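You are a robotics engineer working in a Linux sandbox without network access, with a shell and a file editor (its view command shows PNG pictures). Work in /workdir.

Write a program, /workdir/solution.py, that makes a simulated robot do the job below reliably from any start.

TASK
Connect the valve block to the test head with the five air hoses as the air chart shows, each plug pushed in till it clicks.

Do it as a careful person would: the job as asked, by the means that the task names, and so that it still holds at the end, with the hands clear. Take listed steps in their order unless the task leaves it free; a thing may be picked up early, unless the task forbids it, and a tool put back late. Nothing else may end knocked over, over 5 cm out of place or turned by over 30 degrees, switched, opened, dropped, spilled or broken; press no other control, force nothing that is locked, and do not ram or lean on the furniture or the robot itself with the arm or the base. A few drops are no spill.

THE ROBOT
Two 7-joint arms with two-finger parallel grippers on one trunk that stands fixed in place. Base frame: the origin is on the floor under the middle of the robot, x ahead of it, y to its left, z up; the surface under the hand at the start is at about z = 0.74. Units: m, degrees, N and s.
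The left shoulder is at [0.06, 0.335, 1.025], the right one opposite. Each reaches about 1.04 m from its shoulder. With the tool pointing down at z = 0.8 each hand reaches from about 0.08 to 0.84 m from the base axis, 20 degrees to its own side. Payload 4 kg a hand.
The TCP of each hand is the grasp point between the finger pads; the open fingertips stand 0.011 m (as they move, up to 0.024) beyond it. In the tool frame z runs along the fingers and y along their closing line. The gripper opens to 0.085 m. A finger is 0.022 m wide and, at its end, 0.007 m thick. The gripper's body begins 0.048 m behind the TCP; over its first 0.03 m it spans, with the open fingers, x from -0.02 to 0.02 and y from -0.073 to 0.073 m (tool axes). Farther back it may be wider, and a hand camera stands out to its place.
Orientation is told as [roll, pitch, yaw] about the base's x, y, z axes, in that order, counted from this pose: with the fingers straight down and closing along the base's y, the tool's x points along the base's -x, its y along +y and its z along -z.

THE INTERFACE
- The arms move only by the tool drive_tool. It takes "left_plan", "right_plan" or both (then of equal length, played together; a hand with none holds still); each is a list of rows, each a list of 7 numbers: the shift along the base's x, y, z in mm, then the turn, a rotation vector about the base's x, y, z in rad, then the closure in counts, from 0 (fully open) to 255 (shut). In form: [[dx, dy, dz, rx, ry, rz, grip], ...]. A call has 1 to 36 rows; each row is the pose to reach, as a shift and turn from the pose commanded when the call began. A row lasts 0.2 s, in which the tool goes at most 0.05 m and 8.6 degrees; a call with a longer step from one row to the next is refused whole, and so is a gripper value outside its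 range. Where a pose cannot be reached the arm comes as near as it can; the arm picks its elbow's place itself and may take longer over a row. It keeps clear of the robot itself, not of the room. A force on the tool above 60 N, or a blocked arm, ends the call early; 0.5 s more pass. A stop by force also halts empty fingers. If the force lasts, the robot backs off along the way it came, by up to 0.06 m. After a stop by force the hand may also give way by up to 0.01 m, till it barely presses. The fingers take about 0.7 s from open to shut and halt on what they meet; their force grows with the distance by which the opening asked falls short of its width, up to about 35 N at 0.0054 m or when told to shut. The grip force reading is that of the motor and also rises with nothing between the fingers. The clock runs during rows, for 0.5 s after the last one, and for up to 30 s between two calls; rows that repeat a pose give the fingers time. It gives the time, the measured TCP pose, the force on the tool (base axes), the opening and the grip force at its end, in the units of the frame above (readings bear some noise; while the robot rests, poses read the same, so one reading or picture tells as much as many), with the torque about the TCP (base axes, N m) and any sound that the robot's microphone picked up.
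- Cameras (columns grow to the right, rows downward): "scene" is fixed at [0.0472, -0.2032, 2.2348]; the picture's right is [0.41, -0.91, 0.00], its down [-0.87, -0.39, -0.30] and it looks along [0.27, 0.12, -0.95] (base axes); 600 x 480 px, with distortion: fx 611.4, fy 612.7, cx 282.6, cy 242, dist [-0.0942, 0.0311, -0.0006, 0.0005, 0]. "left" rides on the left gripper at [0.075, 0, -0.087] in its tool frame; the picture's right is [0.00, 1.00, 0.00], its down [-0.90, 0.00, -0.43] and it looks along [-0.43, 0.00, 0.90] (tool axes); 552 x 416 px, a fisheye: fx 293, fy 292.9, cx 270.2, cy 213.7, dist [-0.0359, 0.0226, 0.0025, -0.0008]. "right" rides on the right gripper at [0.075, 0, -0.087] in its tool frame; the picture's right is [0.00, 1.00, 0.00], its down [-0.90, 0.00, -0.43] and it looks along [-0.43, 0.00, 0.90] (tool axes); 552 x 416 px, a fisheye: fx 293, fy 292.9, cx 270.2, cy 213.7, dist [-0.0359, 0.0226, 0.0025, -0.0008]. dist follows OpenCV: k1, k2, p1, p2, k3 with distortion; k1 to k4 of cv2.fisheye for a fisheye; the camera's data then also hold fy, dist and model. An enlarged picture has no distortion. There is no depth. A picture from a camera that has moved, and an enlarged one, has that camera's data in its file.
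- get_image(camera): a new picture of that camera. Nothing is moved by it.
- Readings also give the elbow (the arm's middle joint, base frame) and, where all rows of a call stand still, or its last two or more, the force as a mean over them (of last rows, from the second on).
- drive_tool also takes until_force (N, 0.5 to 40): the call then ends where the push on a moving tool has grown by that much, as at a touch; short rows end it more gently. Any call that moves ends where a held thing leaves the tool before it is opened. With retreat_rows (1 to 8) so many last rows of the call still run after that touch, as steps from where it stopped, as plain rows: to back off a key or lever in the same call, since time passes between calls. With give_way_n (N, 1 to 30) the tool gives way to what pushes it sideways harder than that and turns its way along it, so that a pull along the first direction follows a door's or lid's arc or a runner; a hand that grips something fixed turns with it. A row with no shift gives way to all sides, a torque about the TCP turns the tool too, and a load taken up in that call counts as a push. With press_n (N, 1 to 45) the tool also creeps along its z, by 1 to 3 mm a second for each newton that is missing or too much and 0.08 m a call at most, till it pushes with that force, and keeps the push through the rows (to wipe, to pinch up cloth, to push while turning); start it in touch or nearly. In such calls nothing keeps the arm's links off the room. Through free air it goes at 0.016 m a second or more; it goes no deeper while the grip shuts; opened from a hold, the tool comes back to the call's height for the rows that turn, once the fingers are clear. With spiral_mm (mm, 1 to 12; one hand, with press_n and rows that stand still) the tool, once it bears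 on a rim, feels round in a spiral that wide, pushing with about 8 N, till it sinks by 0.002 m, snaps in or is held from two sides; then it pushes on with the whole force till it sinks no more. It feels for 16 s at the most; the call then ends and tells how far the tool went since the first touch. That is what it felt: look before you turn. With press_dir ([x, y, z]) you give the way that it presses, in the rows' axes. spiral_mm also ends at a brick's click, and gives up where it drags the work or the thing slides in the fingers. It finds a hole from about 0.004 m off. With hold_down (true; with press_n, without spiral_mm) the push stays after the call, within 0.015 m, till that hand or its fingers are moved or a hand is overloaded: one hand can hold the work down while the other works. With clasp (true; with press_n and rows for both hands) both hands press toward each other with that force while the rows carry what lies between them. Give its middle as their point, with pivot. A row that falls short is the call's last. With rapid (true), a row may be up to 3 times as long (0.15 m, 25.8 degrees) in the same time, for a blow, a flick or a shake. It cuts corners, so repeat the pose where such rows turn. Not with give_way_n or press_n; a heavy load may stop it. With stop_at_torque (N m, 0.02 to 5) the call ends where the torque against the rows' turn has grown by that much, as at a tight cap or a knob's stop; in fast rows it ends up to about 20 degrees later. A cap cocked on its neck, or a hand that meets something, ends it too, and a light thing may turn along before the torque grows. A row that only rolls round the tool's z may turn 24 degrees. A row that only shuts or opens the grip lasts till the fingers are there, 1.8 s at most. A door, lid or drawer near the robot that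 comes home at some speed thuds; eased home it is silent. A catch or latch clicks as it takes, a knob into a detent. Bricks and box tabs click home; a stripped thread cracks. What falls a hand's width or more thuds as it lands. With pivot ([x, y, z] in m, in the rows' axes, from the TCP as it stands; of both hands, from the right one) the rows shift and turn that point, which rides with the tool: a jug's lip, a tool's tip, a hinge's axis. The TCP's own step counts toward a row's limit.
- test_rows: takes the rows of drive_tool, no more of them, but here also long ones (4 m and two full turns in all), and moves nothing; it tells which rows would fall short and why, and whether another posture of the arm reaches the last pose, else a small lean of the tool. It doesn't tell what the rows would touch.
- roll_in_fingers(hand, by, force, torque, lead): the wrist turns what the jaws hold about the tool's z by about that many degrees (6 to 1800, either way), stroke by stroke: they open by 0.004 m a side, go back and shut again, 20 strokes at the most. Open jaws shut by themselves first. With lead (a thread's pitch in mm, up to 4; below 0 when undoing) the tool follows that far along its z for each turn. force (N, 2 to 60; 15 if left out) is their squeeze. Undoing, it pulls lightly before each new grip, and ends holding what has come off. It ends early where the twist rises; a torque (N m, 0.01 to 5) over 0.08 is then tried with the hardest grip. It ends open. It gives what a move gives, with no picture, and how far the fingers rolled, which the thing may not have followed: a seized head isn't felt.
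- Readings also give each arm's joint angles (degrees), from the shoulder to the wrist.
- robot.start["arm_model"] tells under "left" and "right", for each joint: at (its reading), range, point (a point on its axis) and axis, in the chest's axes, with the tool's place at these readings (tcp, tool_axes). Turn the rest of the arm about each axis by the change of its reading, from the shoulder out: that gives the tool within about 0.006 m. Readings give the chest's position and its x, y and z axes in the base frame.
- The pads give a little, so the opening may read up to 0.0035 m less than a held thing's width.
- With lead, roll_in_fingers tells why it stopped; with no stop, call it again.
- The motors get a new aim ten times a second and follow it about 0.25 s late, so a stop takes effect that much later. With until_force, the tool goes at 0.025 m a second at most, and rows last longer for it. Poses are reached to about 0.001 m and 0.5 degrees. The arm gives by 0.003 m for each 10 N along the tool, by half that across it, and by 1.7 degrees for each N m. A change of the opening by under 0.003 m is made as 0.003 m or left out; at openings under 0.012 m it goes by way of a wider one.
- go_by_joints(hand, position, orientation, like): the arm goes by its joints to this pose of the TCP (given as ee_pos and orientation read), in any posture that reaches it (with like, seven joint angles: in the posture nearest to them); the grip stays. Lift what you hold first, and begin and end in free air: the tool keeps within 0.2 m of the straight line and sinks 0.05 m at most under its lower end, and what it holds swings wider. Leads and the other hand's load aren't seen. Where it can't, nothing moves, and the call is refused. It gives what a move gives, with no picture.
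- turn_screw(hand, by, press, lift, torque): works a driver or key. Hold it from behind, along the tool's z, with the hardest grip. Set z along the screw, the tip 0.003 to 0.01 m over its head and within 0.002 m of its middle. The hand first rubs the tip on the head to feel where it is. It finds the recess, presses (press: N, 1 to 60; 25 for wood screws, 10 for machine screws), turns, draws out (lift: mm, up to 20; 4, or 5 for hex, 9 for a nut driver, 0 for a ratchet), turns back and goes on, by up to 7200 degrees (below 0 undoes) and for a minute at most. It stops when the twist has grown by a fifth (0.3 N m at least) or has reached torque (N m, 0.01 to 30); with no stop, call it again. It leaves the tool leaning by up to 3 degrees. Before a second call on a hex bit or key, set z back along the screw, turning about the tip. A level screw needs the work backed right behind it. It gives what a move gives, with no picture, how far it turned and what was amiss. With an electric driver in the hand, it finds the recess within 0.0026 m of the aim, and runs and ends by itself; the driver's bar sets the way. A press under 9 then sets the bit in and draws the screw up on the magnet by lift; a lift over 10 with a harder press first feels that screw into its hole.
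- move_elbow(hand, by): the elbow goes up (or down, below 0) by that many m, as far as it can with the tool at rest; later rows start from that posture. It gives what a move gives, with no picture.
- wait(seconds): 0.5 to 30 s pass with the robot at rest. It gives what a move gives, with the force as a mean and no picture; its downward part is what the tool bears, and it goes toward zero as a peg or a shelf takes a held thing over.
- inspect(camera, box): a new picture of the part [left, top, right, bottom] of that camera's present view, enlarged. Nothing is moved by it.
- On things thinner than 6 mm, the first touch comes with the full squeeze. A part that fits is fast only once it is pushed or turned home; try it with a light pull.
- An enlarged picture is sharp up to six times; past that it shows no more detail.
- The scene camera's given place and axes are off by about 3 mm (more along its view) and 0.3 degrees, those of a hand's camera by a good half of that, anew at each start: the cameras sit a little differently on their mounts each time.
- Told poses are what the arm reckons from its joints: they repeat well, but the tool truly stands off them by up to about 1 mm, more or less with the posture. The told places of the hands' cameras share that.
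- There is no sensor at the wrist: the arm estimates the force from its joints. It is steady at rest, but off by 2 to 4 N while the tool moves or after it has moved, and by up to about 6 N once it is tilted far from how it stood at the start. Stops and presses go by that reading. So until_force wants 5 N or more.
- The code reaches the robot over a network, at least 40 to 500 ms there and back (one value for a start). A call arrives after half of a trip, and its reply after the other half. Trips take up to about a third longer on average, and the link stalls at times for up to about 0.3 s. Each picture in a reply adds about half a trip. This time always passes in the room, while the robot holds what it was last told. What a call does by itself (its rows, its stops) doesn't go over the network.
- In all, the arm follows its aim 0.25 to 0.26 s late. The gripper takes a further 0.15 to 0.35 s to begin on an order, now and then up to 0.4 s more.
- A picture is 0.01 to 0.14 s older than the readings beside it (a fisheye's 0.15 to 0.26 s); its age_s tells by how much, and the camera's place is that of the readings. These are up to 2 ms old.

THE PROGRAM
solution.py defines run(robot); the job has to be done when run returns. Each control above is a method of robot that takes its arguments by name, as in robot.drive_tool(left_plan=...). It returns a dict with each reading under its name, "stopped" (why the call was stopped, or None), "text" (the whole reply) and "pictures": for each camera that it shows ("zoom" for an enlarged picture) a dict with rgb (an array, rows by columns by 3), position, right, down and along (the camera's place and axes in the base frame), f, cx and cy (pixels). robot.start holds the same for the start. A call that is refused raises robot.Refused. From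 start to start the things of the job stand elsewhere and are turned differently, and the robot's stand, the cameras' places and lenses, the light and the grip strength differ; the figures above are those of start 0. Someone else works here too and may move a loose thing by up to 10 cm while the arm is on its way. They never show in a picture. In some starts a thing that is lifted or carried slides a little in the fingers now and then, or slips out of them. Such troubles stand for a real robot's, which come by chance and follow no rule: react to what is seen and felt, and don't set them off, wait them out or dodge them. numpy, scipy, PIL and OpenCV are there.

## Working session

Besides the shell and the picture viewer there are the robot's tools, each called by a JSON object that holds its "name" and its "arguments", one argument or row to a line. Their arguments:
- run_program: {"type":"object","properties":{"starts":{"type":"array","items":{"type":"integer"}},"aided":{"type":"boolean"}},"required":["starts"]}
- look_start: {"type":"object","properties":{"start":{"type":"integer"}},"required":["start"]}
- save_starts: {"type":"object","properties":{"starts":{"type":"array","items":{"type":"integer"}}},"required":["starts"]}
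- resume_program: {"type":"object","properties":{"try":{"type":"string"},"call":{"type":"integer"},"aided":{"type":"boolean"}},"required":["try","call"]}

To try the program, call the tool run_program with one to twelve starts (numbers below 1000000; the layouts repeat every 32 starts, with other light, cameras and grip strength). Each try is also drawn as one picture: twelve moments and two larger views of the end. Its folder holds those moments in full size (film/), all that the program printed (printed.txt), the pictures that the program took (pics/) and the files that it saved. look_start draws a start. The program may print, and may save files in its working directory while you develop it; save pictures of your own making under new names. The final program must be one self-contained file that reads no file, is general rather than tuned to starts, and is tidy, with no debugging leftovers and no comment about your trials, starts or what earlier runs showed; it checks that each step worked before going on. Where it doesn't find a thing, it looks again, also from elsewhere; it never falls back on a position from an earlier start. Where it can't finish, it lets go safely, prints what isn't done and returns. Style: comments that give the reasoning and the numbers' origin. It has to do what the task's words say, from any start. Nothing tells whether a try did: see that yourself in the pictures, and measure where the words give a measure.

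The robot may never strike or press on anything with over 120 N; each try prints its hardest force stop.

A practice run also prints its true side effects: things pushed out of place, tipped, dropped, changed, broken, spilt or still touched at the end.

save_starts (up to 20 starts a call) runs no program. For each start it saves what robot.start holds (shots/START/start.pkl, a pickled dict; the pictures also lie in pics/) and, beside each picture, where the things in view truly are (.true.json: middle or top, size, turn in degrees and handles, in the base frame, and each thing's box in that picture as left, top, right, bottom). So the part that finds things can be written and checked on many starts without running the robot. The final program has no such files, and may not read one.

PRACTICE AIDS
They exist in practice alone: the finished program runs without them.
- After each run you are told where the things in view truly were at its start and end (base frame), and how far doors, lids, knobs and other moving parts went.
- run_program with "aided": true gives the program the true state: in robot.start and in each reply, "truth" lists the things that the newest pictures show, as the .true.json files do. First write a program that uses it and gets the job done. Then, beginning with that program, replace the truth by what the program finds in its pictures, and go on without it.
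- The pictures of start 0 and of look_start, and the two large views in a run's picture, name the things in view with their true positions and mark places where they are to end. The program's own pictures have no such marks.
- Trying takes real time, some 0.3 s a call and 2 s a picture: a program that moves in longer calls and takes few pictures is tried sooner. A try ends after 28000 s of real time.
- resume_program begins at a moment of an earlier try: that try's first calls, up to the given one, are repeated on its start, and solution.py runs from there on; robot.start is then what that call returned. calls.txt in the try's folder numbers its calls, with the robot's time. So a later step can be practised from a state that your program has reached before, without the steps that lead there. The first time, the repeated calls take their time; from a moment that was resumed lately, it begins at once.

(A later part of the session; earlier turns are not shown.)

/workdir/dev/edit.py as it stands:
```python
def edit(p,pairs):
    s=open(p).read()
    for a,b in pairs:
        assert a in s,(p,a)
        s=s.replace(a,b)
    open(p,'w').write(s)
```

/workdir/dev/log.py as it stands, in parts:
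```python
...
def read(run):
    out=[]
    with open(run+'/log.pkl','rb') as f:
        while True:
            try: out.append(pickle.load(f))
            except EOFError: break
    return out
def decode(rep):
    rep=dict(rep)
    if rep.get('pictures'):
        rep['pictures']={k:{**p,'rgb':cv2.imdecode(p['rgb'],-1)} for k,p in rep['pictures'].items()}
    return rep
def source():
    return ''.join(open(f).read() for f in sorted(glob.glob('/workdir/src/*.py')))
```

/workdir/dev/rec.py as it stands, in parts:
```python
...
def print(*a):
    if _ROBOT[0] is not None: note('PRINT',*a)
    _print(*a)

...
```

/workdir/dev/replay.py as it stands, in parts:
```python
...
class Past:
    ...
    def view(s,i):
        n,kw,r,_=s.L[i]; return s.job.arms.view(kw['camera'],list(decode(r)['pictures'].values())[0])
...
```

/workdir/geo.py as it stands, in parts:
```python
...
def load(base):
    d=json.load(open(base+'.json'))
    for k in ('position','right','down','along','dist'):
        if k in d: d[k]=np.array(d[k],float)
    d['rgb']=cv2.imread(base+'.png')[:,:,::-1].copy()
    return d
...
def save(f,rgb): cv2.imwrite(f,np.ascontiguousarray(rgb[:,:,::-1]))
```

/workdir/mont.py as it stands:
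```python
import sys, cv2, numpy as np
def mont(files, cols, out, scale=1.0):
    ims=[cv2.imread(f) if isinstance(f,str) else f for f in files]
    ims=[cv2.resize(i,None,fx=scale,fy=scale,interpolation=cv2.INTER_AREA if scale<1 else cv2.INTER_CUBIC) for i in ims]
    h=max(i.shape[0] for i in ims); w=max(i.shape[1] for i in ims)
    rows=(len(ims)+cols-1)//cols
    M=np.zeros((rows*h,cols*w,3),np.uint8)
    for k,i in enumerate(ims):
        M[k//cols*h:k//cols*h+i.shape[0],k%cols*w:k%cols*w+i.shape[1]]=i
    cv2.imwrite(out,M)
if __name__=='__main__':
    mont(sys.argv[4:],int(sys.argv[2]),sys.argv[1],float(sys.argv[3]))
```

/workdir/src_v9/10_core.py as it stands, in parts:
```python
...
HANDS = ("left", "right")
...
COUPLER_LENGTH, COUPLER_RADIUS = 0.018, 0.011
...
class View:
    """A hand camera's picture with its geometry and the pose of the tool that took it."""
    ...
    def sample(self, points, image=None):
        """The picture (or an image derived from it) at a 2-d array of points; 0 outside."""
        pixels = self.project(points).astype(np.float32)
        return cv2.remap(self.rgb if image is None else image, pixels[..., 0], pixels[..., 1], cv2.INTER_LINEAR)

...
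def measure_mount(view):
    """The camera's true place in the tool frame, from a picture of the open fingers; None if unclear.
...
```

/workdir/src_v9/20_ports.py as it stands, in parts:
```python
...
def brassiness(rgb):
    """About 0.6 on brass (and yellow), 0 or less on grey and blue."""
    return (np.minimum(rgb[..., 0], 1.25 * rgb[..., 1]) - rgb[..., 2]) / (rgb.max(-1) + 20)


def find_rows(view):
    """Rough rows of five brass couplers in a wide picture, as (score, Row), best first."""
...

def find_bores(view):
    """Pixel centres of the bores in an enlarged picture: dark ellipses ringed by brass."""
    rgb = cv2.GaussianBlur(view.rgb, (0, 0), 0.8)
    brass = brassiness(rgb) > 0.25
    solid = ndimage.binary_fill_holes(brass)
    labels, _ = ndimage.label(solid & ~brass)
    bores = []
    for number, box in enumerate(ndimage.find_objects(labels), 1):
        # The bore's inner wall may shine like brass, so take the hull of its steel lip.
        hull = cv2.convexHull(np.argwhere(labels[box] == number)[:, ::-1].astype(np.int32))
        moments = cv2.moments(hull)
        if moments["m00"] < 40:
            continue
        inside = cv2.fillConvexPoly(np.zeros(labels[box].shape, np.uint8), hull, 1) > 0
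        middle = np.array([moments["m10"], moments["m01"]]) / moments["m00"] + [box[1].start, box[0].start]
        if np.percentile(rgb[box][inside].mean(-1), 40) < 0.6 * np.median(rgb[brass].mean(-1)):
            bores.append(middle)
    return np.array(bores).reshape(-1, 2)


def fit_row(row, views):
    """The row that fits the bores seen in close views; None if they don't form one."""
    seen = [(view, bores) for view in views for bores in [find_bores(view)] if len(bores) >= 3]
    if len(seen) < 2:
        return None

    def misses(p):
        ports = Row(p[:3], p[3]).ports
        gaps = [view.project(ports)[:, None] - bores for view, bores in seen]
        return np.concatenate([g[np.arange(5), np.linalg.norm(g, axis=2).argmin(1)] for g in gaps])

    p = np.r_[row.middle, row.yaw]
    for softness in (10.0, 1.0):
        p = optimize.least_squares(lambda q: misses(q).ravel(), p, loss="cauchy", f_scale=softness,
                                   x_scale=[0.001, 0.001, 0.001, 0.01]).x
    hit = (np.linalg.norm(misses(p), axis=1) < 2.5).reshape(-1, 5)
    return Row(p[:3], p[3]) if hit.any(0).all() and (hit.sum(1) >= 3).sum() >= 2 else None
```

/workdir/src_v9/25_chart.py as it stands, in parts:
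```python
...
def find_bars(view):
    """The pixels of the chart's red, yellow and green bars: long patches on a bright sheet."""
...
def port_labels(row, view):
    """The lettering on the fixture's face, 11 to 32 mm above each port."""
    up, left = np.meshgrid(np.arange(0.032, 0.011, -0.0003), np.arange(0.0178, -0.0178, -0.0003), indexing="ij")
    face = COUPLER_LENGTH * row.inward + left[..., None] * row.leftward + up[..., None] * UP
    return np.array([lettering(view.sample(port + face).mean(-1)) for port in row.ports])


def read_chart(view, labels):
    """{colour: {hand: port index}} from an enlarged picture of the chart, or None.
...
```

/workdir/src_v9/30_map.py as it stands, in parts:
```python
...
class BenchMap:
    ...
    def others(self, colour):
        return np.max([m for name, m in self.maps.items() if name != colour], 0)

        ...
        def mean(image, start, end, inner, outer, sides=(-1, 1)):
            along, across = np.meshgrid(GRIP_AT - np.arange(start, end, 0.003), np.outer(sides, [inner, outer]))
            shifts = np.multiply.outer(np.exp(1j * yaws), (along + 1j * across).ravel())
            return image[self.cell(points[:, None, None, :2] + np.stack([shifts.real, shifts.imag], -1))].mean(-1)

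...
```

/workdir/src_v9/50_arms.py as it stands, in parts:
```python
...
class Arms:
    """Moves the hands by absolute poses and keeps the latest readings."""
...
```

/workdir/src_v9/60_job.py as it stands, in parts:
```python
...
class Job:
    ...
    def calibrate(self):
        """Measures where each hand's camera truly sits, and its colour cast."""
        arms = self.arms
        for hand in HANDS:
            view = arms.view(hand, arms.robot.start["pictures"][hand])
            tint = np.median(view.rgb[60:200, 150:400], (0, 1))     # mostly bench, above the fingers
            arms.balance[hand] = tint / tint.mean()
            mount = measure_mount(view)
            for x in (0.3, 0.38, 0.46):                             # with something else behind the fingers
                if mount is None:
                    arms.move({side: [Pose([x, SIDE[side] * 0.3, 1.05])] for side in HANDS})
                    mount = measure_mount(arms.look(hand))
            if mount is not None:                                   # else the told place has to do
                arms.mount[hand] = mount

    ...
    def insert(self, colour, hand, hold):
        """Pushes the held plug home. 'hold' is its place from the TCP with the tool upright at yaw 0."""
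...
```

View /workdir/view/m.png

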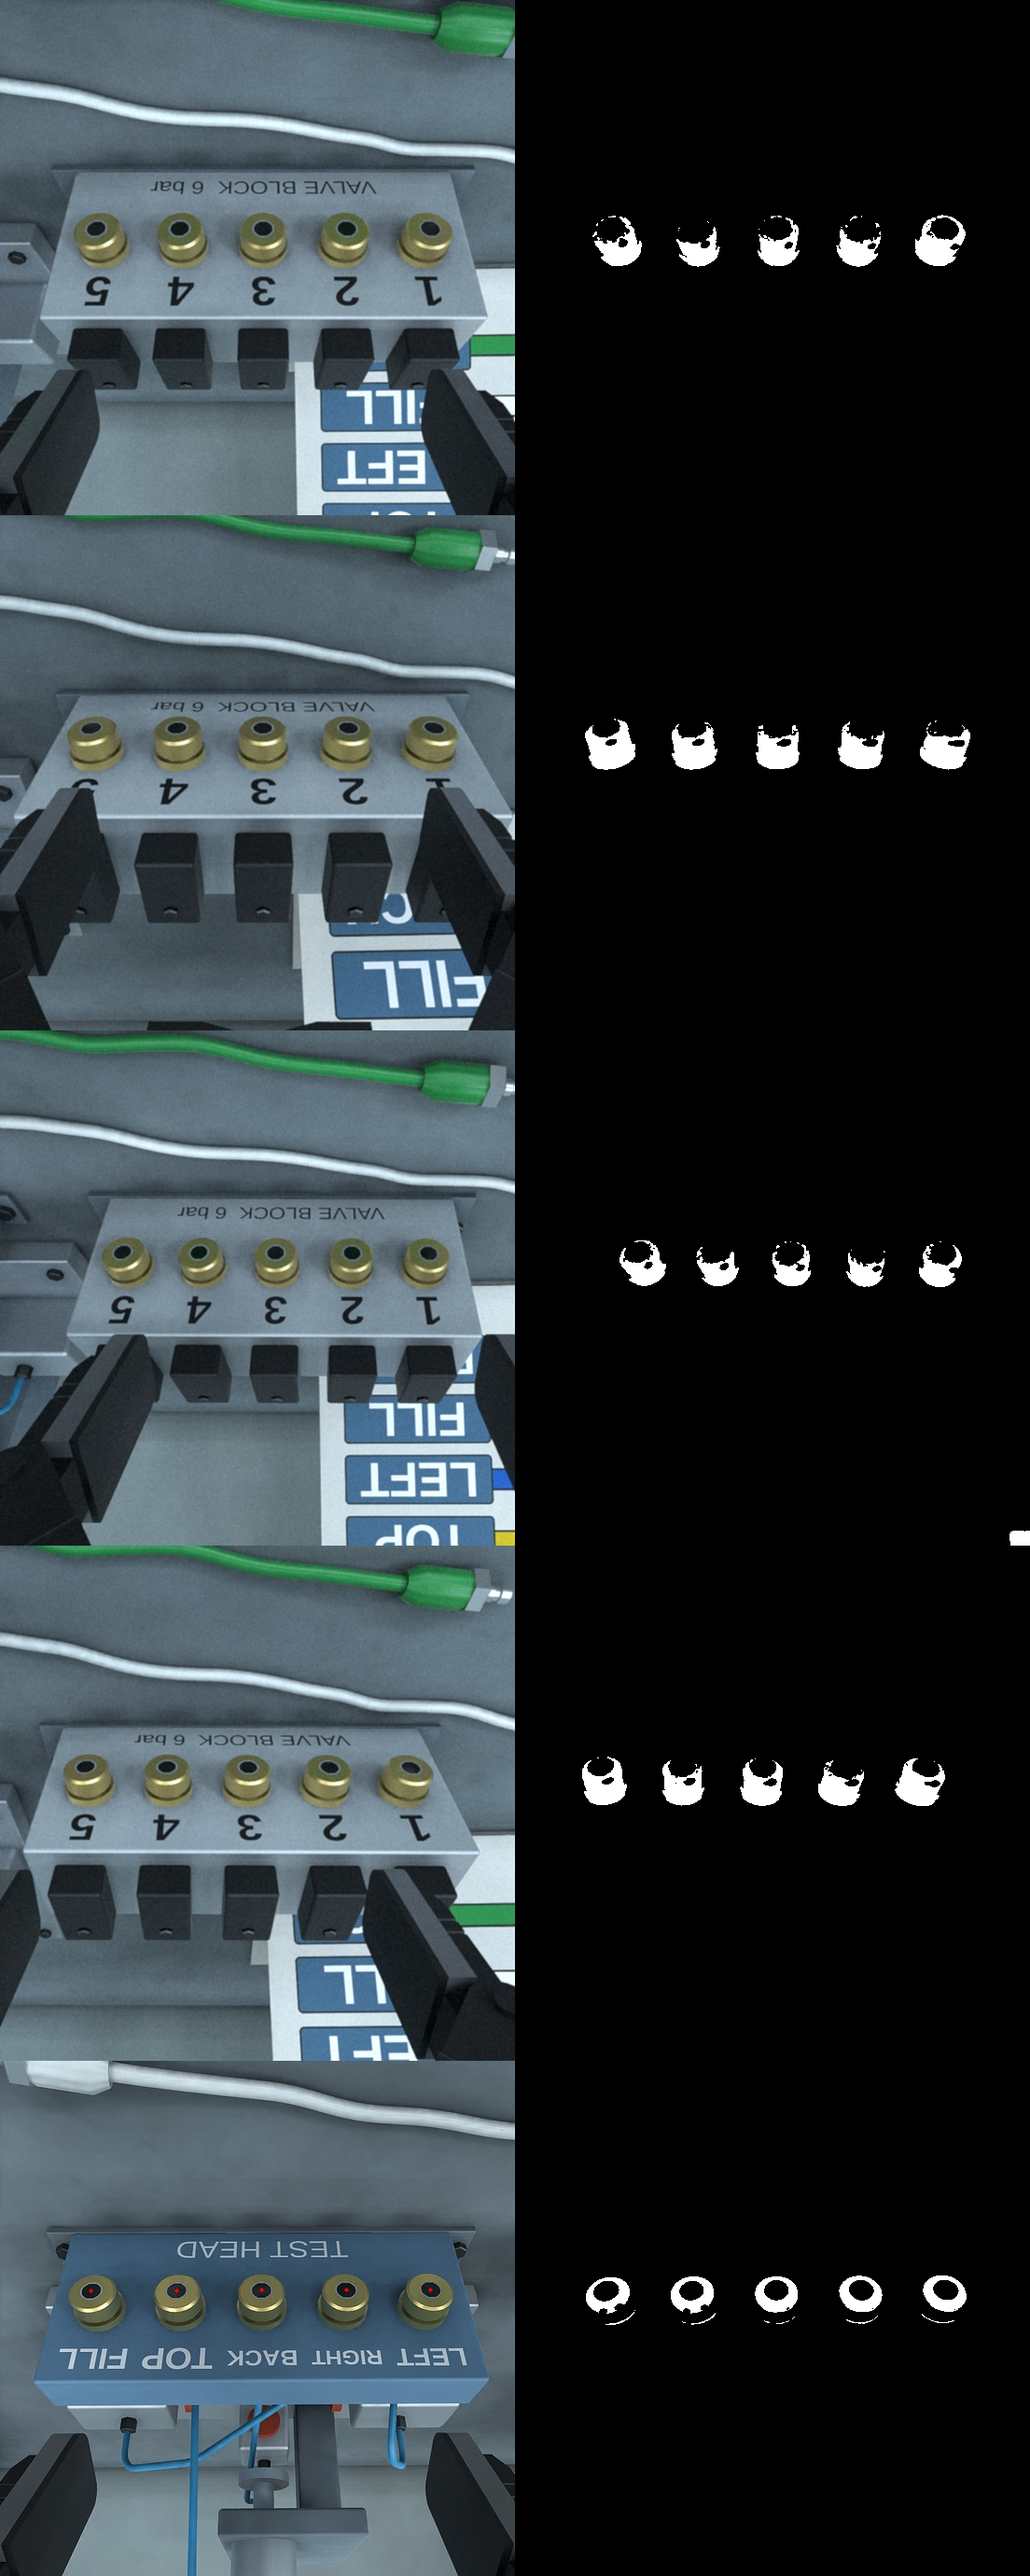

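```bash
cd /workdir && grep -n "balance\|brassiness\|\.rgb" src/*.py | cut -c1-170; cat src/25_chart.py; sed -n 40,162p src/35_plug.py; ls shots | wc -l; ls -d runs/*/log.pkl | wc -l; du -sh runs; df -h . | tail -1
```

```text
src/10_core.py:82:    def __init__(self, picture, offset=np.zeros(3), mount=MOUNT, balance=np.ones(3)):
src/10_core.py:83:        self.rgb = np.asarray(picture["rgb"], np.float32)
src/10_core.py:85:        self.balance = balance                          # the grey bench's tint in this camera
src/10_core.py:114:        return cv2.remap(self.rgb if image is None else image, pixels[..., 0], pixels[..., 1], cv2.INTER_LINEAR)
src/20_ports.py:20:def brassiness(rgb):
src/20_ports.py:31:    brass = cv2.blur(view.sample(points, np.maximum(brassiness(view.rgb), 0)), (3, 5))
src/20_ports.py:47:    rgb = cv2.GaussianBlur(view.rgb, (0, 0), 0.8)
src/20_ports.py:48:    brass = brassiness(rgb) > 0.25
src/25_chart.py:17:    hue, chroma = hue_and_chroma(view.rgb, 15)
src/25_chart.py:18:    grey = view.rgb.mean(-1)
src/25_chart.py:83:            return cv2.remap(view.rgb, pixels[..., 0], pixels[..., 1], cv2.INTER_LINEAR)
src/30_map.py:106:        height, width = view.rgb.shape[:2]
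src/35_plug.py:7:    rgb = cv2.GaussianBlur(view.rgb, (0, 0), 1.5) / view.balance
src/35_plug.py:118:    rgb = cv2.GaussianBlur(view.rgb, (0, 0), 1.2) / view.balance
src/35_plug.py:128:             (-brassiness(rgb), *ring(CHAMFER, NIPPLE_RADIUS, np.linspace(5, 75, 7)))]
src/35_plug.py:159:    rgb = cv2.GaussianBlur(view.rgb, (0, 0), 1.2) / view.balance
src/40_plan.py:76:    rgb = cv2.GaussianBlur(view.rgb, (0, 0), 1.5) / view.balance
src/50_arms.py:49:        self.offset, self.mount, self.balance = {}, {}, {}
src/50_arms.py:54:            self.mount[hand], self.balance[hand] = MOUNT, np.ones(3)
src/50_arms.py:142:        return View(picture, self.offset[hand], self.mount[hand], self.balance[hand])
src/60_job.py:56:            tint = np.median(view.rgb[60:200, 150:400], (0, 1))     # mostly bench, above the fingers
src/60_job.py:57:            arms.balance[hand] = tint / tint.mean()


# ======================================================================== the chart

def hue_and_chroma(rgb, floor):
    a = rgb[..., 0] - 0.5 * (rgb[..., 1] + rgb[..., 2])
    b = 0.866 * (rgb[..., 1] - rgb[..., 2])
    return np.degrees(np.arctan2(b, a)), np.hypot(a, b) / (rgb.max(-1) + floor)


def hue_gap(hue, colour):
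    return abs((hue - HUES[colour] + 180) % 360 - 180)


def find_bars(view):
    """The pixels of the chart's red, yellow and green bars: long patches on a bright sheet."""
    hue, chroma = hue_and_chroma(view.rgb, 15)
    grey = view.rgb.mean(-1)
    bars = []
    for colour in ("red", "yellow", "green"):
        labels, _ = ndimage.label((chroma > 0.35) & (hue_gap(hue, colour) < 25))
        best, best_score = None, 0.0
        for number in np.flatnonzero(np.bincount(labels.ravel())[1:] > 150) + 1:
            patch = (labels == number).astype(np.uint8)
            rim = cv2.dilate(patch, np.ones((11, 11))) > cv2.dilate(patch, np.ones((7, 7)))
            score = patch.sum() * ramp(np.median(grey[rim]) / np.percentile(grey, 97), 0.8, 0.9)
            if score > best_score:
                best, best_score = np.argwhere(patch)[:, ::-1], score
        bars.append(best)
    return None if any(bar is None for bar in bars) else bars


def lettering(patch):
    """The writing in a label's picture, cut to its extent and scaled to a common size."""
    ink = abs(patch - np.median(np.r_[patch[0], patch[-1], patch[:, 0], patch[:, -1]]))
    labels, _ = ndimage.label(ink > 0.5 * np.percentile(ink, 98))
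    # Letters fill a good part of the height; the label's frame is either flat or fills it all.
    letters = [number for number, box in enumerate(ndimage.find_objects(labels), 1)
               if 0.2 < (box[0].stop - box[0].start) / len(ink) < 0.99]
    rows, columns = np.nonzero(np.isin(labels, letters))
    if len(rows) < 20:
        return np.zeros(48 * 16)
    ink = cv2.resize(ink[rows.min():rows.max() + 1, columns.min():columns.max() + 1], (48, 16),
                     interpolation=cv2.INTER_AREA)
    ink = cv2.GaussianBlur(ink, (0, 0), 1.0).ravel()
    return unit(ink - ink.mean())


def port_labels(row, view):
    """The lettering on the fixture's face, 11 to 32 mm above each port."""
    up, left = np.meshgrid(np.arange(0.032, 0.011, -0.0003), np.arange(0.0178, -0.0178, -0.0003), indexing="ij")
    face = COUPLER_LENGTH * row.inward + left[..., None] * row.leftward + up[..., None] * UP
    return np.array([lettering(view.sample(port + face).mean(-1)) for port in row.ports])


def read_chart(view, labels):
    """{colour: {hand: port index}} from an enlarged picture of the chart, or None.

    Each line of the chart is a label, a bar in the hose's colour and a second label. The bars'
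    ends give the sheet's perspective; the labels are then matched with those at the ports.
    """
    bars = find_bars(view)
    if bars is None:
        return None
    ends = []
    for pixels in bars:
        middle = pixels.mean(0)
        direction = np.linalg.svd(pixels - middle, full_matrices=False)[2][0]
        along = (pixels - middle) @ direction
        pair = middle + np.outer(np.percentile(along, [0.5, 99.5]), direction)
        ends.append(pair[np.argsort(-view.rays(pair)[:, 1])])           # left end first
    ends.sort(key=lambda pair: -view.rays(pair.mean(0))[2])             # top bar first
    # Sheet coordinates: a bar is 200 long, the lines lie 40 apart, the labels adjoin the bars.
    columns = [np.arange(-52, -5, 0.5), np.arange(204, 294, 0.5)]
    best, best_match = None, 0.0
    for top, bottom in [(a, b) for a in range(3) for b in range(a + 2, 5)]:
        corners = np.float32([[0, 40 * top], [200, 40 * top], [0, 40 * bottom], [200, 40 * bottom]])
        warp = cv2.getPerspectiveTransform(corners, np.float32([*ends[0], *ends[-1]]))

        def cut(xs, line, half):
            grid = np.stack(np.meshgrid(xs, 40 * line + np.arange(-half, half, 0.5)), -1)
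            pixels = cv2.perspectiveTransform(grid, warp).astype(np.float32)
            return cv2.remap(view.rgb, pixels[..., 0], pixels[..., 1], cv2.INTER_LINEAR)

        paints = np.array([np.median(cut(np.arange(20.0, 180), line, 2), (0, 1)) for line in range(5)])
        colours = [min(HUES, key=lambda c: hue_gap(hue, c)) if chroma > 0.3 else "white"
                   for hue, chroma in zip(*hue_and_chroma(paints, 15))]
        if set(colours) != set(COLOURS):
            continue
        written = [np.array([lettering(cut(xs, line, 14.5).mean(-1)) for line in range(5)]) for xs in columns]
        for hands in (HANDS, HANDS[::-1]):
            likeness = [column @ labels[hand].T for column, hand in zip(written, hands)]
            ports = [table.argmax(1) for table in likeness]
            match = min(table.max(1).min() for table in likeness)
            if match > max(best_match, 0.75) and all(len(set(p)) == 5 for p in ports):
                best_match = match
                best = {colour: {hand: int(p[line]) for hand, p in zip(hands, ports)}
                        for line, colour in enumerate(colours)}
    return best
        keep &= points[:, 0] > HEX_END + 0.002
    return points[keep], normals[keep]


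def fit_plug(views, colour, guess, spread, search):
    """Fits the sleeve's outline to enlarged pictures; the score is the share that lies on edges.

    spread tells how far (x, y, z, yaw, pitch) may be off the guess; search lists rough offsets to try.
    """
    images = [paint(view, colour) for view in views]
    start = np.r_[guess.point, guess.yaw, guess.pitch]
    scales = [view.focal[0] / np.linalg.norm(guess.point - view.position) for view in views]

    def across(k, pose, outline, steps):
        pixels = views[k].project(plug_points(pose, outline[0]))
        lines = (pixels[:, None] + scales[k] * steps[:, None] * outline[1][:, None]).astype(np.float32)
        return pixels, cv2.remap(images[k], lines[..., 0], lines[..., 1], cv2.INTER_LINEAR, None, cv2.BORDER_REPLICATE)

    outline = sleeve_outline(views[-1], start, colour)
    steps = np.array([-0.003, -0.0015, 0.0015, 0.003])
    pose = max((start + offset for offset in search),
               key=lambda p: (across(-1, p, outline, steps)[1] @ [1, 1, -1, -1]).sum())
    for reach in (0.003, 0.002, 0.001, 0.001):
        steps, edges, total = np.arange(-reach, reach, 0.0001), [], 0
        for k, view in enumerate(views):
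            outline = sleeve_outline(view, pose, colour)
            pixels, profiles = across(k, pose, outline, steps)
            fall = -ndimage.gaussian_filter1d(profiles, 2, order=1, mode="nearest")
            # A true edge loses a good part of the sleeve's colour within half a millimetre.
            contrast = np.median(across(k, pose, outline, np.array([-0.003, 0.003]))[1] @ [1, -1])
            found = fall.max(1) > max(0.02 * contrast, 0.4)
            # The sleeve's facets make edges too: take the outermost of the strong ones.
            strong = (fall > 0.5 * fall.max(1, keepdims=True)) & (fall == ndimage.maximum_filter1d(fall, 5))
            last = np.where(strong, steps, -1).max(1, keepdims=True)
            offsets = np.array([peak_at(line, steps) for line in (fall * (steps > last - 0.00025))[found]])
            points, normals = (part[found] for part in outline)
            edges.append((points, normals, pixels[found] + scales[k] * offsets[:, None] * normals))
            total += len(found)

        def misses(p):
            return np.concatenate([np.sum((view.project(plug_points(p, points)) - pixels) * normals, 1) / scale
                                   for view, scale, (points, normals, pixels) in zip(views, scales, edges)])

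        # Edge errors of 0.15 mm are usual, but neighbouring points share theirs; stray edges count less.
        pose = optimize.least_squares(lambda p: np.r_[np.arcsinh(misses(p) / 0.0003), (p - start) / spread], pose,
                                      x_scale=spread).x
    return Plug(pose[:3], *pose[3:], score=np.sum(abs(misses(pose)) < 0.0004) / total)


def grid(*ranges):
    return np.stack(np.meshgrid(*ranges, indexing="ij"), -1).reshape(-1, len(ranges))


def fit_lying_plug(views, colour, guess):
    """A plug on the bench, or on a hose there, up to 12 mm and 15 degrees off the guess."""
    shifts = np.arange(-0.012, 0.0121, 0.002)
    return fit_plug(views, colour, guess, np.array([0.01, 0.01, 0.0003, 0.3, 0.01]),
                    grid(shifts, shifts, [0.0], np.radians([-15, -7.5, 0, 7.5, 15]), [0.0]))


def fit_seated_plug(view, colour, guess):
    """A plug in a port: it may stand out by up to its nipple's length, and has 2 degrees of play."""
    search = np.outer(np.arange(-NIPPLE_END, 0.002, 0.001), [*guess.axis, 0.0, 0.0])
    return fit_plug([view], colour, guess, np.array([0.01, 0.001, 0.0002, 0.04, 0.01]), search)


def fit_held_plug(view, colour, guess):
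    """A plug between the pads, seen from behind with its nipple in front of a coupler.

    The sleeve's width tells its distance, and then its length from rear rim to tip tells its tilt,
    to about a degree. The score is the contrast at its flanks or at its tip, whichever is fainter.
    """
    def ring(from_tip, radius, degrees):
        """Points on both sides of the plug at these angles from its top, and the outward directions."""
        from_tip, radius, turn = (np.tile(v, 2) for v in np.broadcast_arrays(from_tip, radius, np.radians(degrees)))
        outward = np.column_stack([0 * turn, np.sin(turn) * np.repeat([1, -1], len(turn) // 2), np.cos(turn)])
        return radius[:, None] * outward + np.outer(from_tip - GRIP_AT, [1, 0, 0]), outward

    rgb = cv2.GaussianBlur(view.rgb, (0, 0), 1.2) / view.balance
    bench = np.median(rgb[:len(rgb) // 6], (0, 1))
    # In the pads' shade a white sleeve is hardly brighter than the bench.
    sleeve = 0.75 * ramp((rgb / bench).min(-1), 0.9, 1.4) if colour == "white" else colour_maps(rgb, bench)[colour] / 2
    taper = np.array([0, 0, 0, 0, 1, 2, 3]) / 6
    # Each image falls outward: the colour against the bench, the sleeve's dark flanks against the
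    # pads, the steel against the brass. The twelve-sided sleeve looks 0.2 mm slimmer than a round one.
    edges = [(sleeve, *ring(PLUG_END - taper * (PLUG_END - SLEEVE_END),
                            TAPER_RADIUS + taper * (SLEEVE_RADIUS - TAPER_RADIUS), [135, 127, 120] + [110] * 4)),
             (-np.log(rgb.mean(-1) + 10), *ring(np.linspace(0.027, 0.039, 7), SLEEVE_RADIUS - 0.0002, 90)),
             (-brassiness(rgb), *ring(CHAMFER, NIPPLE_RADIUS, np.linspace(5, 75, 7)))]
    # A pose is counted in these steps: along the plug, aside, away from the camera, yaw and pitch.
    steps = np.zeros((5, 5))
    steps[:2, :3] = 0.0005 * heading(guess.yaw), 0.0005 * heading(guess.yaw + np.pi / 2)
    steps[2, :3] = 0.002 * unit(guess.point - view.position)
    steps[3:, 3:] = np.diag(np.radians([0.5, 1.5]))

    def poses(offsets):
        return np.r_[guess.point, guess.yaw, guess.pitch] + offsets @ steps

    def contrasts(offsets, reach):
        places, (yaw, pitch) = poses(offsets)[:, None, :3], poses(offsets)[:, 3:].T
        axes = np.array([-heading(yaw, pitch), heading(yaw + np.pi / 2, 0 * yaw),
                         heading(yaw, pitch + np.pi / 2)]).transpose(2, 0, 1)
        sides = [[view.sample(places + (points + side * outward) @ axes, image.astype(np.float32))
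                  for side in (-reach, reach)] for image, points, outward in edges]
        return np.array([np.tanh((inner - outer) / 0.6).mean(1) for inner, outer in sides])

    def best_of(offsets, reach):
        fits = np.concatenate([contrasts(part, reach).sum(0) for part in np.array_split(offsets, 8)])
        return offsets[(fits - 0.003 * np.sum((offsets / [8, 1, 2, 3, 8]) ** 2, 1)).argmax()]

    best = best_of(grid(np.arange(-20, 21), [-1, 0, 1], np.arange(-6, 5), [0], np.arange(-12, 25)), 0.0006)
    for size in (0.5, 0.5, 0.25, 0.25, 0.125):
        best = best_of(best + size * grid(*[np.arange(-2, 3)] * 5), 0.0003)
    pose = poses(best)
    return Plug(pose[:3], *pose[3:], score=contrasts(best[None], 0.0003)[1:].min())


def held_colour(view):
    """The colour of the hose that comes out from between the pads on the camera's side."""
    rgb = cv2.GaussianBlur(view.rgb, (0, 0), 1.2) / view.balance
    maps = colour_maps(rgb, np.median(rgb[:len(rgb) // 6], (0, 1)))
    line = view.from_tool(grid(np.linspace(0.0, 0.016, 17), [0.0], [FINGERTIP - HOSE_RADIUS - 0.002]))
    return max(COLOURS, key=lambda colour: view.sample(line[None], maps[colour]).mean())
20
154
7.7G	runs
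/dev/vda        252G  9.2G   73G  12% /
```

{"name": "save_starts", "arguments": {
  "starts": [300,301,302,303,304,305,306,307,308,309,310,311,312,313,314,315,316,317,318,319]
}}

```text
shots/300: start.pkl, pics/000_scene.true.json, pics/000_right.true.json, pics/000_left.true.json
shots/301: start.pkl, pics/000_scene.true.json, pics/000_right.true.json, pics/000_left.true.json
shots/302: start.pkl, pics/000_scene.true.json, pics/000_right.true.json, pics/000_left.true.json
shots/303: start.pkl, pics/000_scene.true.json, pics/000_right.true.json, pics/000_left.true.json
shots/304: start.pkl, pics/000_scene.true.json, pics/000_right.true.json, pics/000_left.true.json
shots/305: start.pkl, pics/000_scene.true.json, pics/000_right.true.json, pics/000_left.true.json
shots/306: start.pkl, pics/000_scene.true.json, pics/000_right.true.json, pics/000_left.true.json
shots/307: start.pkl, pics/000_scene.true.json, pics/000_right.true.json, pics/000_left.true.json
shots/308: start.pkl, pics/000_scene.true.json, pics/000_right.true.json, pics/000_left.true.json
shots/309: start.pkl, pics/000_scene.true.json, pics/000_right.true.json, pics/000_left.true.json
shots/310: start.pkl, pics/000_scene.true.json, pics/000_right.true.json, pics/000_left.true.json
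shots/311: start.pkl, pics/000_scene.true.json, pics/000_right.true.json, pics/000_left.true.json
shots/312: start.pkl, pics/000_scene.true.json, pics/000_right.true.json, pics/000_left.true.json
shots/313: start.pkl, pics/000_scene.true.json, pics/000_right.true.json, pics/000_left.true.json
shots/314: start.pkl, pics/000_scene.true.json, pics/000_right.true.json, pics/000_left.true.json
shots/315: start.pkl, pics/000_scene.true.json, pics/000_right.true.json, pics/000_left.true.json
shots/316: start.pkl, pics/000_scene.true.json, pics/000_right.true.json, pics/000_left.true.json
shots/317: start.pkl, pics/000_scene.true.json, pics/000_right.true.json, pics/000_left.true.json
shots/318: start.pkl, pics/000_scene.true.json, pics/000_right.true.json, pics/000_left.true.json
shots/319: start.pkl, pics/000_scene.true.json, pics/000_right.true.json, pics/000_left.true.json
```

```bash
cd /workdir && cat dev/log.py && cat > t45.py <<'EOF'
import sys; sys.path.insert(0,'dev')
from replay import *
import re
def stats(pic):
    rgb=np.asarray(pic['rgb'],np.float32); reg=rgb[60:200,150:400]
    t=np.median(reg,(0,1)); g=reg.mean(-1)
    noise=np.median(abs(g-cv2.blur(g,(3,3))))
    G=rgb.mean(-1); e1=np.percentile(np.hypot(*np.gradient(cv2.GaussianBlur(G,(0,0),0.5))),99.5); e2=np.percentile(np.hypot(*np.gradient(cv2.GaussianBlur(G,(0,0),2))),99.5)
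    return [t.mean(),t[0]/t[1],t[2]/t[1],noise,e1/e2]
out=pickle.load(open('dev/cams.pkl','rb')) if os.path.exists('dev/cams.pkl') else {}
for d in sorted(glob.glob('runs/*/log.pkl')):
    n=int(re.search(r'start(\d+)',d).group(1))
    if (n,'left') in out: continue
    with open(d,'rb') as f: l=pickle.load(f)
    s=decode(l[2])
    if s.get('time',1)>0 or 'left' not in s['pictures']: continue
    for h in HANDS: out[n,h]=stats(s['pictures'][h])+[1]
for d in glob.glob('shots/*/start.pkl'):
    n=int(d.split('/')[1])
    if (n,'left') in out: continue
    s=pickle.load(open(d,'rb'))
    for h in HANDS: out[n,h]=stats(s['pictures'][h])+[0]
pickle.dump(out,open('dev/cams.pkl','wb'))
K=list(out); A=np.array([out[k] for k in K]); print(len(K),A[:,5].sum())
A=np.column_stack([A[:,:5],A[:,2]/A[:,1],A[:,1]*A[:,2],A[:,3]/A[:,0]*100,A[:,5]])
for j,name in enumerate('bright r/g b/g noise sharp b/r rb/gg relnoise'.split()):
    o=np.argsort(A[:,j]); f=lambda i:'%d%s%s %.2f'%(K[i][0],K[i][1][0],'' if A[i,-1] else '*',A[i,j])
    print(name,np.percentile(A[:,j],[5,50,95]),'low',', '.join(map(f,o[:5])),'| high',', '.join(map(f,o[::-1][:5])))
EOF
python t45.py
```

```text
import pickle, cv2, numpy as np, glob
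def read(run):
    out=[]
    with open(run+'/log.pkl','rb') as f:
        while True:
            try: out.append(pickle.load(f))
            except EOFError: break
    return out
def decode(rep):
    rep=dict(rep)
    if rep.get('pictures'):
        rep['pictures']={k:{**p,'rgb':cv2.imdecode(p['rgb'],-1)} for k,p in rep['pictures'].items()}
    return rep
def source():
    return ''.join(open(f).read() for f in sorted(glob.glob('/workdir/src/*.py')))Traceback (most recent call last):
  File "/workdir/t45.py", line 15, in <module>
    s=decode(l[2])
  File "/workdir/dev/log.py", line 12, in decode
    rep['pictures']={k:{**p,'rgb':cv2.imdecode(p['rgb'],-1)} for k,p in rep['pictures'].items()}
                                  ~~~~~~~~~~~~^^^^^^^^^^^^^
cv2.error: OpenCV(4.12.0) /io/opencv/modules/imgcodecs/src/loadsave.cpp:1268: error: (-215:Assertion failed) buf.checkVector(1, CV_8U) > 0 in function 'imdecode_'
```

```bash
cd /workdir && python - <<'EOF'
s=open('t45.py').read()
s=s.replace("    s=decode(l[2])\n","    try: s=decode(l[2])\n    except Exception: continue\n")
open('t45.py','w').write(s)
EOF
python t45.py
```

```text
248 208.0
bright [101.683 125.667 154.317] low 115l 74.67, 6l 88.33, 303l* 92.67, 45r 93.00, 228l 95.00 | high 307l* 193.67, 106r 176.33, 134r 170.33, 16r 169.67, 134l 169.00
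r/g [0.863 0.916 0.978] low 130l 0.83, 236l 0.83, 167r 0.83, 317l* 0.84, 308l* 0.84 | high 115r 1.03, 61l 1.02, 102l 1.01, 240r 1.01, 309r* 1.01
b/g [0.942 1.    1.071] low 232r 0.90, 234l 0.91, 240r 0.92, 309r* 0.92, 13l 0.92 | high 235r 1.10, 303l* 1.10, 103l 1.09, 235l 1.09, 236l 1.09
noise [0.481 0.815 1.37 ] low 129l 0.37, 42r 0.41, 301r* 0.41, 300l* 0.41, 235l 0.44 | high 83r 1.48, 307l* 1.44, 134l 1.44, 234r 1.44, 41l 1.44
sharp [1.814 2.197 2.685] low 129l 1.64, 171l 1.65, 107l 1.69, 3l 1.69, 77l 1.70 | high 15r 2.96, 45r 2.83, 313l* 2.83, 238l 2.83, 240r 2.76
b/r [0.972 1.091 1.238] low 240r 0.91, 309r* 0.91, 115r 0.91, 102l 0.92, 234l 0.94 | high 236l 1.31, 130l 1.30, 235l 1.29, 167r 1.28, 235r 1.28
rb/gg [0.87  0.918 0.96 ] low 232r 0.82, 13l 0.85, 37r 0.86, 17r 0.86, 113l 0.86 | high 49r 0.99, 103r 0.99, 61l 0.98, 231l 0.98, 303l* 0.98
relnoise [0.358 0.637 1.118] low 301r* 0.26, 300l* 0.29, 129l 0.29, 103l 0.30, 106r 0.32 | high 6l 1.59, 135l 1.34, 114l 1.26, 19r 1.25, 115l 1.24
```

```bash
cd /workdir && python - <<'EOF'
import sys; sys.path.insert(0,'dev')
from edit import edit
edit('src/10_core.py',[('''        self.rgb = np.asarray(picture["rgb"], np.float32)
''','''        self.rgb = (picture["rgb"] / balance).astype(np.float32)    # so that the bench looks grey
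'''),('''        self.balance = balance                          # the grey bench's tint in this camera
''','')])
edit('src/35_plug.py',[(' / view.balance','')])
edit('src/40_plan.py',[(' / view.balance','')])
edit('src/60_job.py',[('''            view = arms.view(hand, arms.robot.start["pictures"][hand])
            tint = np.median(view.rgb[60:200, 150:400], (0, 1))     # mostly bench, above the fingers
            arms.balance[hand] = tint / tint.mean()
            mount = measure_mount(view)
''','''            picture = arms.robot.start["pictures"][hand]
            tint = np.median(picture["rgb"][60:200, 150:400], (0, 1))   # mostly bench, above the fingers
            arms.balance[hand] = tint / tint.mean()
            mount = measure_mount(arms.view(hand, picture))
''')])
EOF
cat > dev/setups.py <<'EOF'
"""Cache of the setup stage's pictures of each recorded start."""
import sys; sys.path.insert(0,'/workdir/dev')
from replay import *
import re
def collect():
    out=pickle.load(open('dev/setups.pkl','rb')) if os.path.exists('dev/setups.pkl') else {}
    for d in sorted(glob.glob('runs/*/log.pkl'),reverse=True):
        n=int(re.search(r'start(\d+)',d).group(1))
        if n in out or int(d[5:8])<14: continue
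        L=[]
        with open(d,'rb') as f:
            try:
                for _ in range(30): L.append(pickle.load(f))
            except EOFError: pass
        if L[0][2].get('time',1)>0 or len(L)<20: continue
        out[n]=(d[:-8],L)
    pickle.dump(out,open('dev/setups.pkl','wb')); return out
EOF
cat > t46.py <<'EOF'
import sys; sys.path.insert(0,'dev')
from setups import *
S=collect(); print(len(S))
rows=[]
for n,(d,L) in sorted(S.items()):
    st=decode(L[0][2])
    for i,(name,kw,r,_) in enumerate(L[:12]):
        if name=='inspect' and kw['box'][2]-kw['box'][0]==280:
            t=np.median(st['pictures'][kw['camera']]['rgb'][60:200,150:400],(0,1))
            v=View(list(decode(r)['pictures'].values())[0],balance=t/t.mean())
            rgb=cv2.GaussianBlur(v.rgb,(0,0),0.8); br=brassiness(rgb); band=br[len(br)//3:2*len(br)//3]
            ok=[]
            for th in np.arange(0.05,0.6,0.025):
                brass=br>th; solid=ndimage.binary_fill_holes(brass); lab,k=ndimage.label(solid&~brass)
                ok.append(sum(1 for j in range(1,k+1) if (lab==j).sum()>100 and np.median(np.nonzero(lab==j)[0])>150 and np.median(np.nonzero(lab==j)[0])<400)==5)
            ths=np.arange(0.05,0.6,0.025)[ok]
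            rows.append([n,i,kw['camera']=='right',np.median(band),np.percentile(band,97),np.median(band[band>0.15]),ths.min() if len(ths) else -1,ths.max() if len(ths) else -1])
A=np.array(rows,float); np.save('view/b.npy',A)
for side in (0,1):
    B=A[A[:,2]==side]; print(side,len(B)); print(np.percentile(B[:,3:],[0,2,10,50,90,98,100],axis=0))
    print(B[np.argsort(B[:,7])[:6]]); print(B[np.argsort(-B[:,6])[:4]])
EOF
python t46.py
```

```text
102
0 207
[[ 0.009  0.423  0.4   -1.    -1.   ]
 [ 0.014  0.429  0.407  0.05   0.275]
 [ 0.024  0.439  0.415  0.05   0.35 ]
 [ 0.037  0.452  0.429  0.075  0.4  ]
 [ 0.053  0.468  0.442  0.285  0.425]
 [ 0.063  0.474  0.448  0.347  0.45 ]
 [ 0.066  0.491  0.452  0.375  0.475]]
[[139.     10.      0.      0.038   0.474   0.442  -1.     -1.   ]
 [253.      8.      0.      0.048   0.486   0.45   -1.     -1.   ]
 [128.      8.      0.      0.026   0.464   0.431  -1.     -1.   ]
 [239.      8.      0.      0.048   0.468   0.44    0.05    0.05 ]
 [ 38.      8.      0.      0.055   0.453   0.418   0.15    0.275]
 [ 51.      8.      0.      0.045   0.449   0.427   0.075   0.275]]
[[ 29.      8.      0.      0.034   0.463   0.443   0.375   0.45 ]
 [235.      8.      0.      0.034   0.459   0.44    0.375   0.425]
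 [ 93.      8.      0.      0.041   0.461   0.438   0.35    0.4  ]
 [ 11.     10.      0.      0.039   0.464   0.441   0.35    0.425]]
1 210
[[-0.275  0.37   0.321 -1.    -1.   ]
 [-0.271  0.385  0.324  0.05   0.209]
 [-0.263  0.395  0.338  0.05   0.325]
 [-0.236  0.425  0.356  0.075  0.375]
 [-0.159  0.454  0.373  0.325  0.425]
 [-0.114  0.473  0.379  0.35   0.45 ]
 [-0.092  0.488  0.384  0.4    0.45 ]]
[[ 18.     11.      1.     -0.202   0.423   0.364  -1.     -1.   ]
 [102.      9.      1.     -0.174   0.425   0.347  -1.     -1.   ]
 [234.      9.      1.     -0.148   0.436   0.356  -1.     -1.   ]
 [130.      9.      1.     -0.113   0.432   0.363  -1.     -1.   ]
 [ 48.      9.      1.     -0.217   0.387   0.34    0.05    0.2  ]
 [241.      9.      1.     -0.231   0.398   0.335   0.1     0.25 ]]
[[ 64.      9.      1.     -0.237   0.457   0.367   0.4     0.4  ]
 [233.      9.      1.     -0.128   0.46    0.382   0.4     0.45 ]
 [225.      9.      1.     -0.092   0.433   0.356   0.375   0.4  ]
 [105.      9.      1.     -0.174   0.469   0.373   0.375   0.45 ]]
```

```bash
cd /workdir && cat > t47.py <<'EOF'
import sys; sys.path.insert(0,'dev')
from setups import *
S=collect()
src=source()
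code=src[src.index('def find_bores'):src.index('def fit_row')]
res=defaultdict(list)
for n,(d,L) in sorted(S.items()):
    st=decode(L[0][2]); V={h:[] for h in HANDS}
    for i,(name,kw,r,_) in enumerate(L[:12]):
        if name=='inspect' and kw['box'][2]-kw['box'][0]==280:
            t=np.median(st['pictures'][kw['camera']]['rgb'][60:200,150:400],(0,1))
            V[kw['camera']].append(View(list(decode(r)['pictures'].values())[0],balance=t/t.mean()))
    for th in (0.15,0.2,0.25,0.3,0.35):
        exec(code.replace('> 0.25','> %f'%th))
        for h in HANDS:
            res[th,h].append([len(find_bores(v)) for v in V[h][:2]])
for k,v in res.items():
    v=np.array([x for x in v if len(x)==2]); print(k,np.bincount(v[:,0]),np.bincount(v[:,1]))
EOF
python t47.py
```

```text
(0.15, 'left') [ 0  0  1  5  8 88] [ 1  1  4  9 11 75  1]
(0.15, 'right') [ 0  2  0  5 20 73  2] [ 0  2  5  4 15 73  3]
(0.2, 'left') [ 0  0  0  1  5 95  1] [ 0  0  1 11 13 77]
(0.2, 'right') [ 0  1  0  1 14 66 16  4] [ 0  0  4  6 13 79]
(0.25, 'left') [ 0  0  0  0  4 97  1] [ 0  0  0  2 11 89]
(0.25, 'right') [ 0  0  0  0  4 70 15 10  3] [ 0  0  1  3 15 83]
(0.3, 'left') [  0   0   0   0   0 101   1] [ 0  0  0  0  4 93  5]
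(0.3, 'right') [ 0  0  0  0  1 89 12] [ 0  0  1  1 10 88  2]
(0.35, 'left') [  0   0   0   0   0 102] [ 0  1  2  3  7 87  2]
(0.35, 'right') [ 0  0  0  0  4 98] [ 2  3  3  4 18 70  2]
```

```bash
cd /workdir && python - <<'EOF'
import sys; sys.path.insert(0,'dev')
from edit import edit
s=open('src/20_ports.py').read()
a=s.index('    rgb = cv2.GaussianBlur(view.rgb, (0, 0), 0.8)'); b=s.index('def fit_row')
edit('src/20_ports.py',[(s[a:b],'''    rgb = cv2.GaussianBlur(view.rgb, (0, 0), 0.8)
    bores = []
    # Which limit closes the brass ring but leaves out the bore depends on the light.
    for limit in (0.3, 0.25, 0.35, 0.2):
        brass = brassiness(rgb) > limit
        labels, _ = ndimage.label(ndimage.binary_fill_holes(brass) & ~brass)
        for number, box in enumerate(ndimage.find_objects(labels), 1):
            # The bore's inner wall may shine like brass, so take the hull of its steel lip.
            hull = cv2.convexHull(np.argwhere(labels[box] == number)[:, ::-1].astype(np.int32))
            moments = cv2.moments(hull)
            if moments["m00"] < 40:
                continue
            inside = cv2.fillConvexPoly(np.zeros(labels[box].shape, np.uint8), hull, 1) > 0
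            middle = np.array([moments["m10"], moments["m01"]]) / moments["m00"] + [box[1].start, box[0].start]
            dark = np.percentile(rgb[box][inside].mean(-1), 40) < 0.6 * np.median(rgb[brass].mean(-1))
            if dark and all(np.linalg.norm(middle - other) > 6 for other in bores):
                bores.append(middle)
    return np.array(bores).reshape(-1, 2)


'''),('About 0.6 on brass (and yellow), 0 or less on grey and blue.','About 0.4 on brass, more on yellow, 0 on grey and less on blue.')])
EOF
cat > t48.py <<'EOF'
# setup stage, old against new code, with spoiled pictures
import sys,types; sys.path.insert(0,'dev')
from setups import *
S=collect()
def load(folder):
    m={'note':lambda *a,**k:None}; exec(''.join(open(f).read() for f in sorted(glob.glob(folder+'/*.py'))),m); return types.SimpleNamespace(**m)
OLD,NEW=load('src_v9'),load('src')
SPOIL={'none':dict(),'blue':dict(g=[0.85,1,1.15]),'warm':dict(g=[1.15,1,0.85]),'green':dict(g=[0.88,1.08,0.88]),'dark':dict(g=[0.55]*3,noise=2),'bright':dict(g=[1.4]*3),'blur':dict(blur=1.0),'noise':dict(noise=5),'pale':dict(sat=0.75)}
def spoil(p,g=(1,1,1),blur=0,noise=0,sat=1):
    rgb=p['rgb'].astype(np.float32)
    if blur: rgb=cv2.GaussianBlur(rgb,(0,0),blur)
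    m=rgb.mean(-1,keepdims=True); rgb=(m+sat*(rgb-m))*g+noise*np.random.randn(*rgb.shape)
    return dict(p,rgb=np.clip(rgb,0,255).astype(np.uint8))
def setup(M,L,opt):
    st=decode(L[0][2]); st['pictures']={h:spoil(st['pictures'][h],**opt) for h in HANDS}
    R=types.SimpleNamespace(start=st); A=M.Arms(R); res={}
    for h in HANDS:
        t=np.median(st['pictures'][h]['rgb'][60:200,150:400],(0,1)); A.balance[h]=t/t.mean()
        m=M.measure_mount(A.view(h,st['pictures'][h])); res['mount',h]=m
        if m is not None: A.mount[h]=m
    pics=[(n,kw,A.view(kw['camera'],spoil(list(decode(r)['pictures'].values())[0],**opt))) for n,kw,r,_ in L[1:] if n in('inspect','get_image')]
    k=next(i for i,p in enumerate(pics) if p[0]=='inspect')
    found=[f for p in pics[k-2:k] for f in M.find_rows(p[2]) if f[0]>0.15]
    rows=[r for _,r in sorted(found,key=lambda f:-f[0])]; others=[r for r in rows if abs(r.middle[1]-rows[0].middle[1])>0.18]
    if not others: res['fail']='rough'; return res
    res['rough']=max(f[0] for f in found if f[1] is others[0])
    rough=dict(zip(HANDS,sorted([rows[0],others[0]],key=lambda r:-r.middle[1]))); labels={}
    for h in HANDS:
        V=[v for n,kw,v in pics if n=='inspect' and kw['camera']==h and kw['box'][2]-kw['box'][0]==280][:2]
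        row=M.fit_row(rough[h],V)
        if row is None: res['fail']='row '+h; return res
        res[h]=np.r_[row.middle,row.yaw]; labels[h]=M.port_labels(row,V[0])
        face=V[0].sample((row.ports[:4]+row.ports[1:])[None]/2+COUPLER_LENGTH*row.inward); res['blue',h]=np.median(face[...,2]/face[...,0])
    j=[i for i,p in enumerate(pics) if p[0]=='inspect' and p[1]['box'][2]-p[1]['box'][0]!=280 and i>0 and pics[i-1][0]=='get_image']
    if not j: return res
    if M.find_bars(pics[j[0]-1][2]) is None: res['fail']='bars'; return res
    c=M.read_chart(pics[j[0]][2],labels)
    if c!=CHART: res['fail']='chart none' if c is None else 'chart WRONG'
    return res
if __name__=='__main__':
  for name in sys.argv[2:]:
    keys=sorted(S)[::int(sys.argv[1])]; R={}
    for tag,M in (('old',OLD),('new',NEW)):
        if tag=='old' and name!='none': continue
        R[tag]=r={n:setup(M,S[n][1],SPOIL[name]) for n in keys}
        print(name,tag,'fails',{n:x['fail'] for n,x in r.items() if 'fail' in x},'nomount',sum(x['mount',h] is None for x in r.values() for h in HANDS),'rough min %.2f'%min(x.get('rough',9) for x in r.values()),
          'blue',[np.percentile([x['blue',h] for x in r.values() if ('blue',h) in x],[0,50,100]).round(2) for h in HANDS],flush=True)
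    if name=='none':
        D=np.array([R['new'][n][h]-R['old'][n][h] for n in keys for h in HANDS if h in R['old'][n] and h in R['new'][n]])*1000
        print('diff mm mean',D.mean(0),'std',D.std(0),'max',abs(D).max(0))
EOF
time python t48.py 1 none
```

```text
none old fails {5: 'row right', 12: 'row left', 51: 'row right', 83: 'row right', 105: 'row right', 130: 'row left', 160: 'row right', 167: 'row right', 236: 'row left'} nomount 1 rough min 0.24 blue [array([0.86, 1.03, 1.2 ]), array([1.36, 1.65, 1.94])]
none new fails {34: 'row left', 160: 'row right'} nomount 1 rough min 0.33 blue [array([0.9 , 0.95, 0.99]), array([1.46, 1.51, 1.61])]
diff mm mean [0.002 0.001 0.    0.004] std [0.066 0.032 0.063 0.795] max [0.296 0.175 0.333 3.918]
real	4m9.586s
user	4m4.733s
sys	0m3.129s
```

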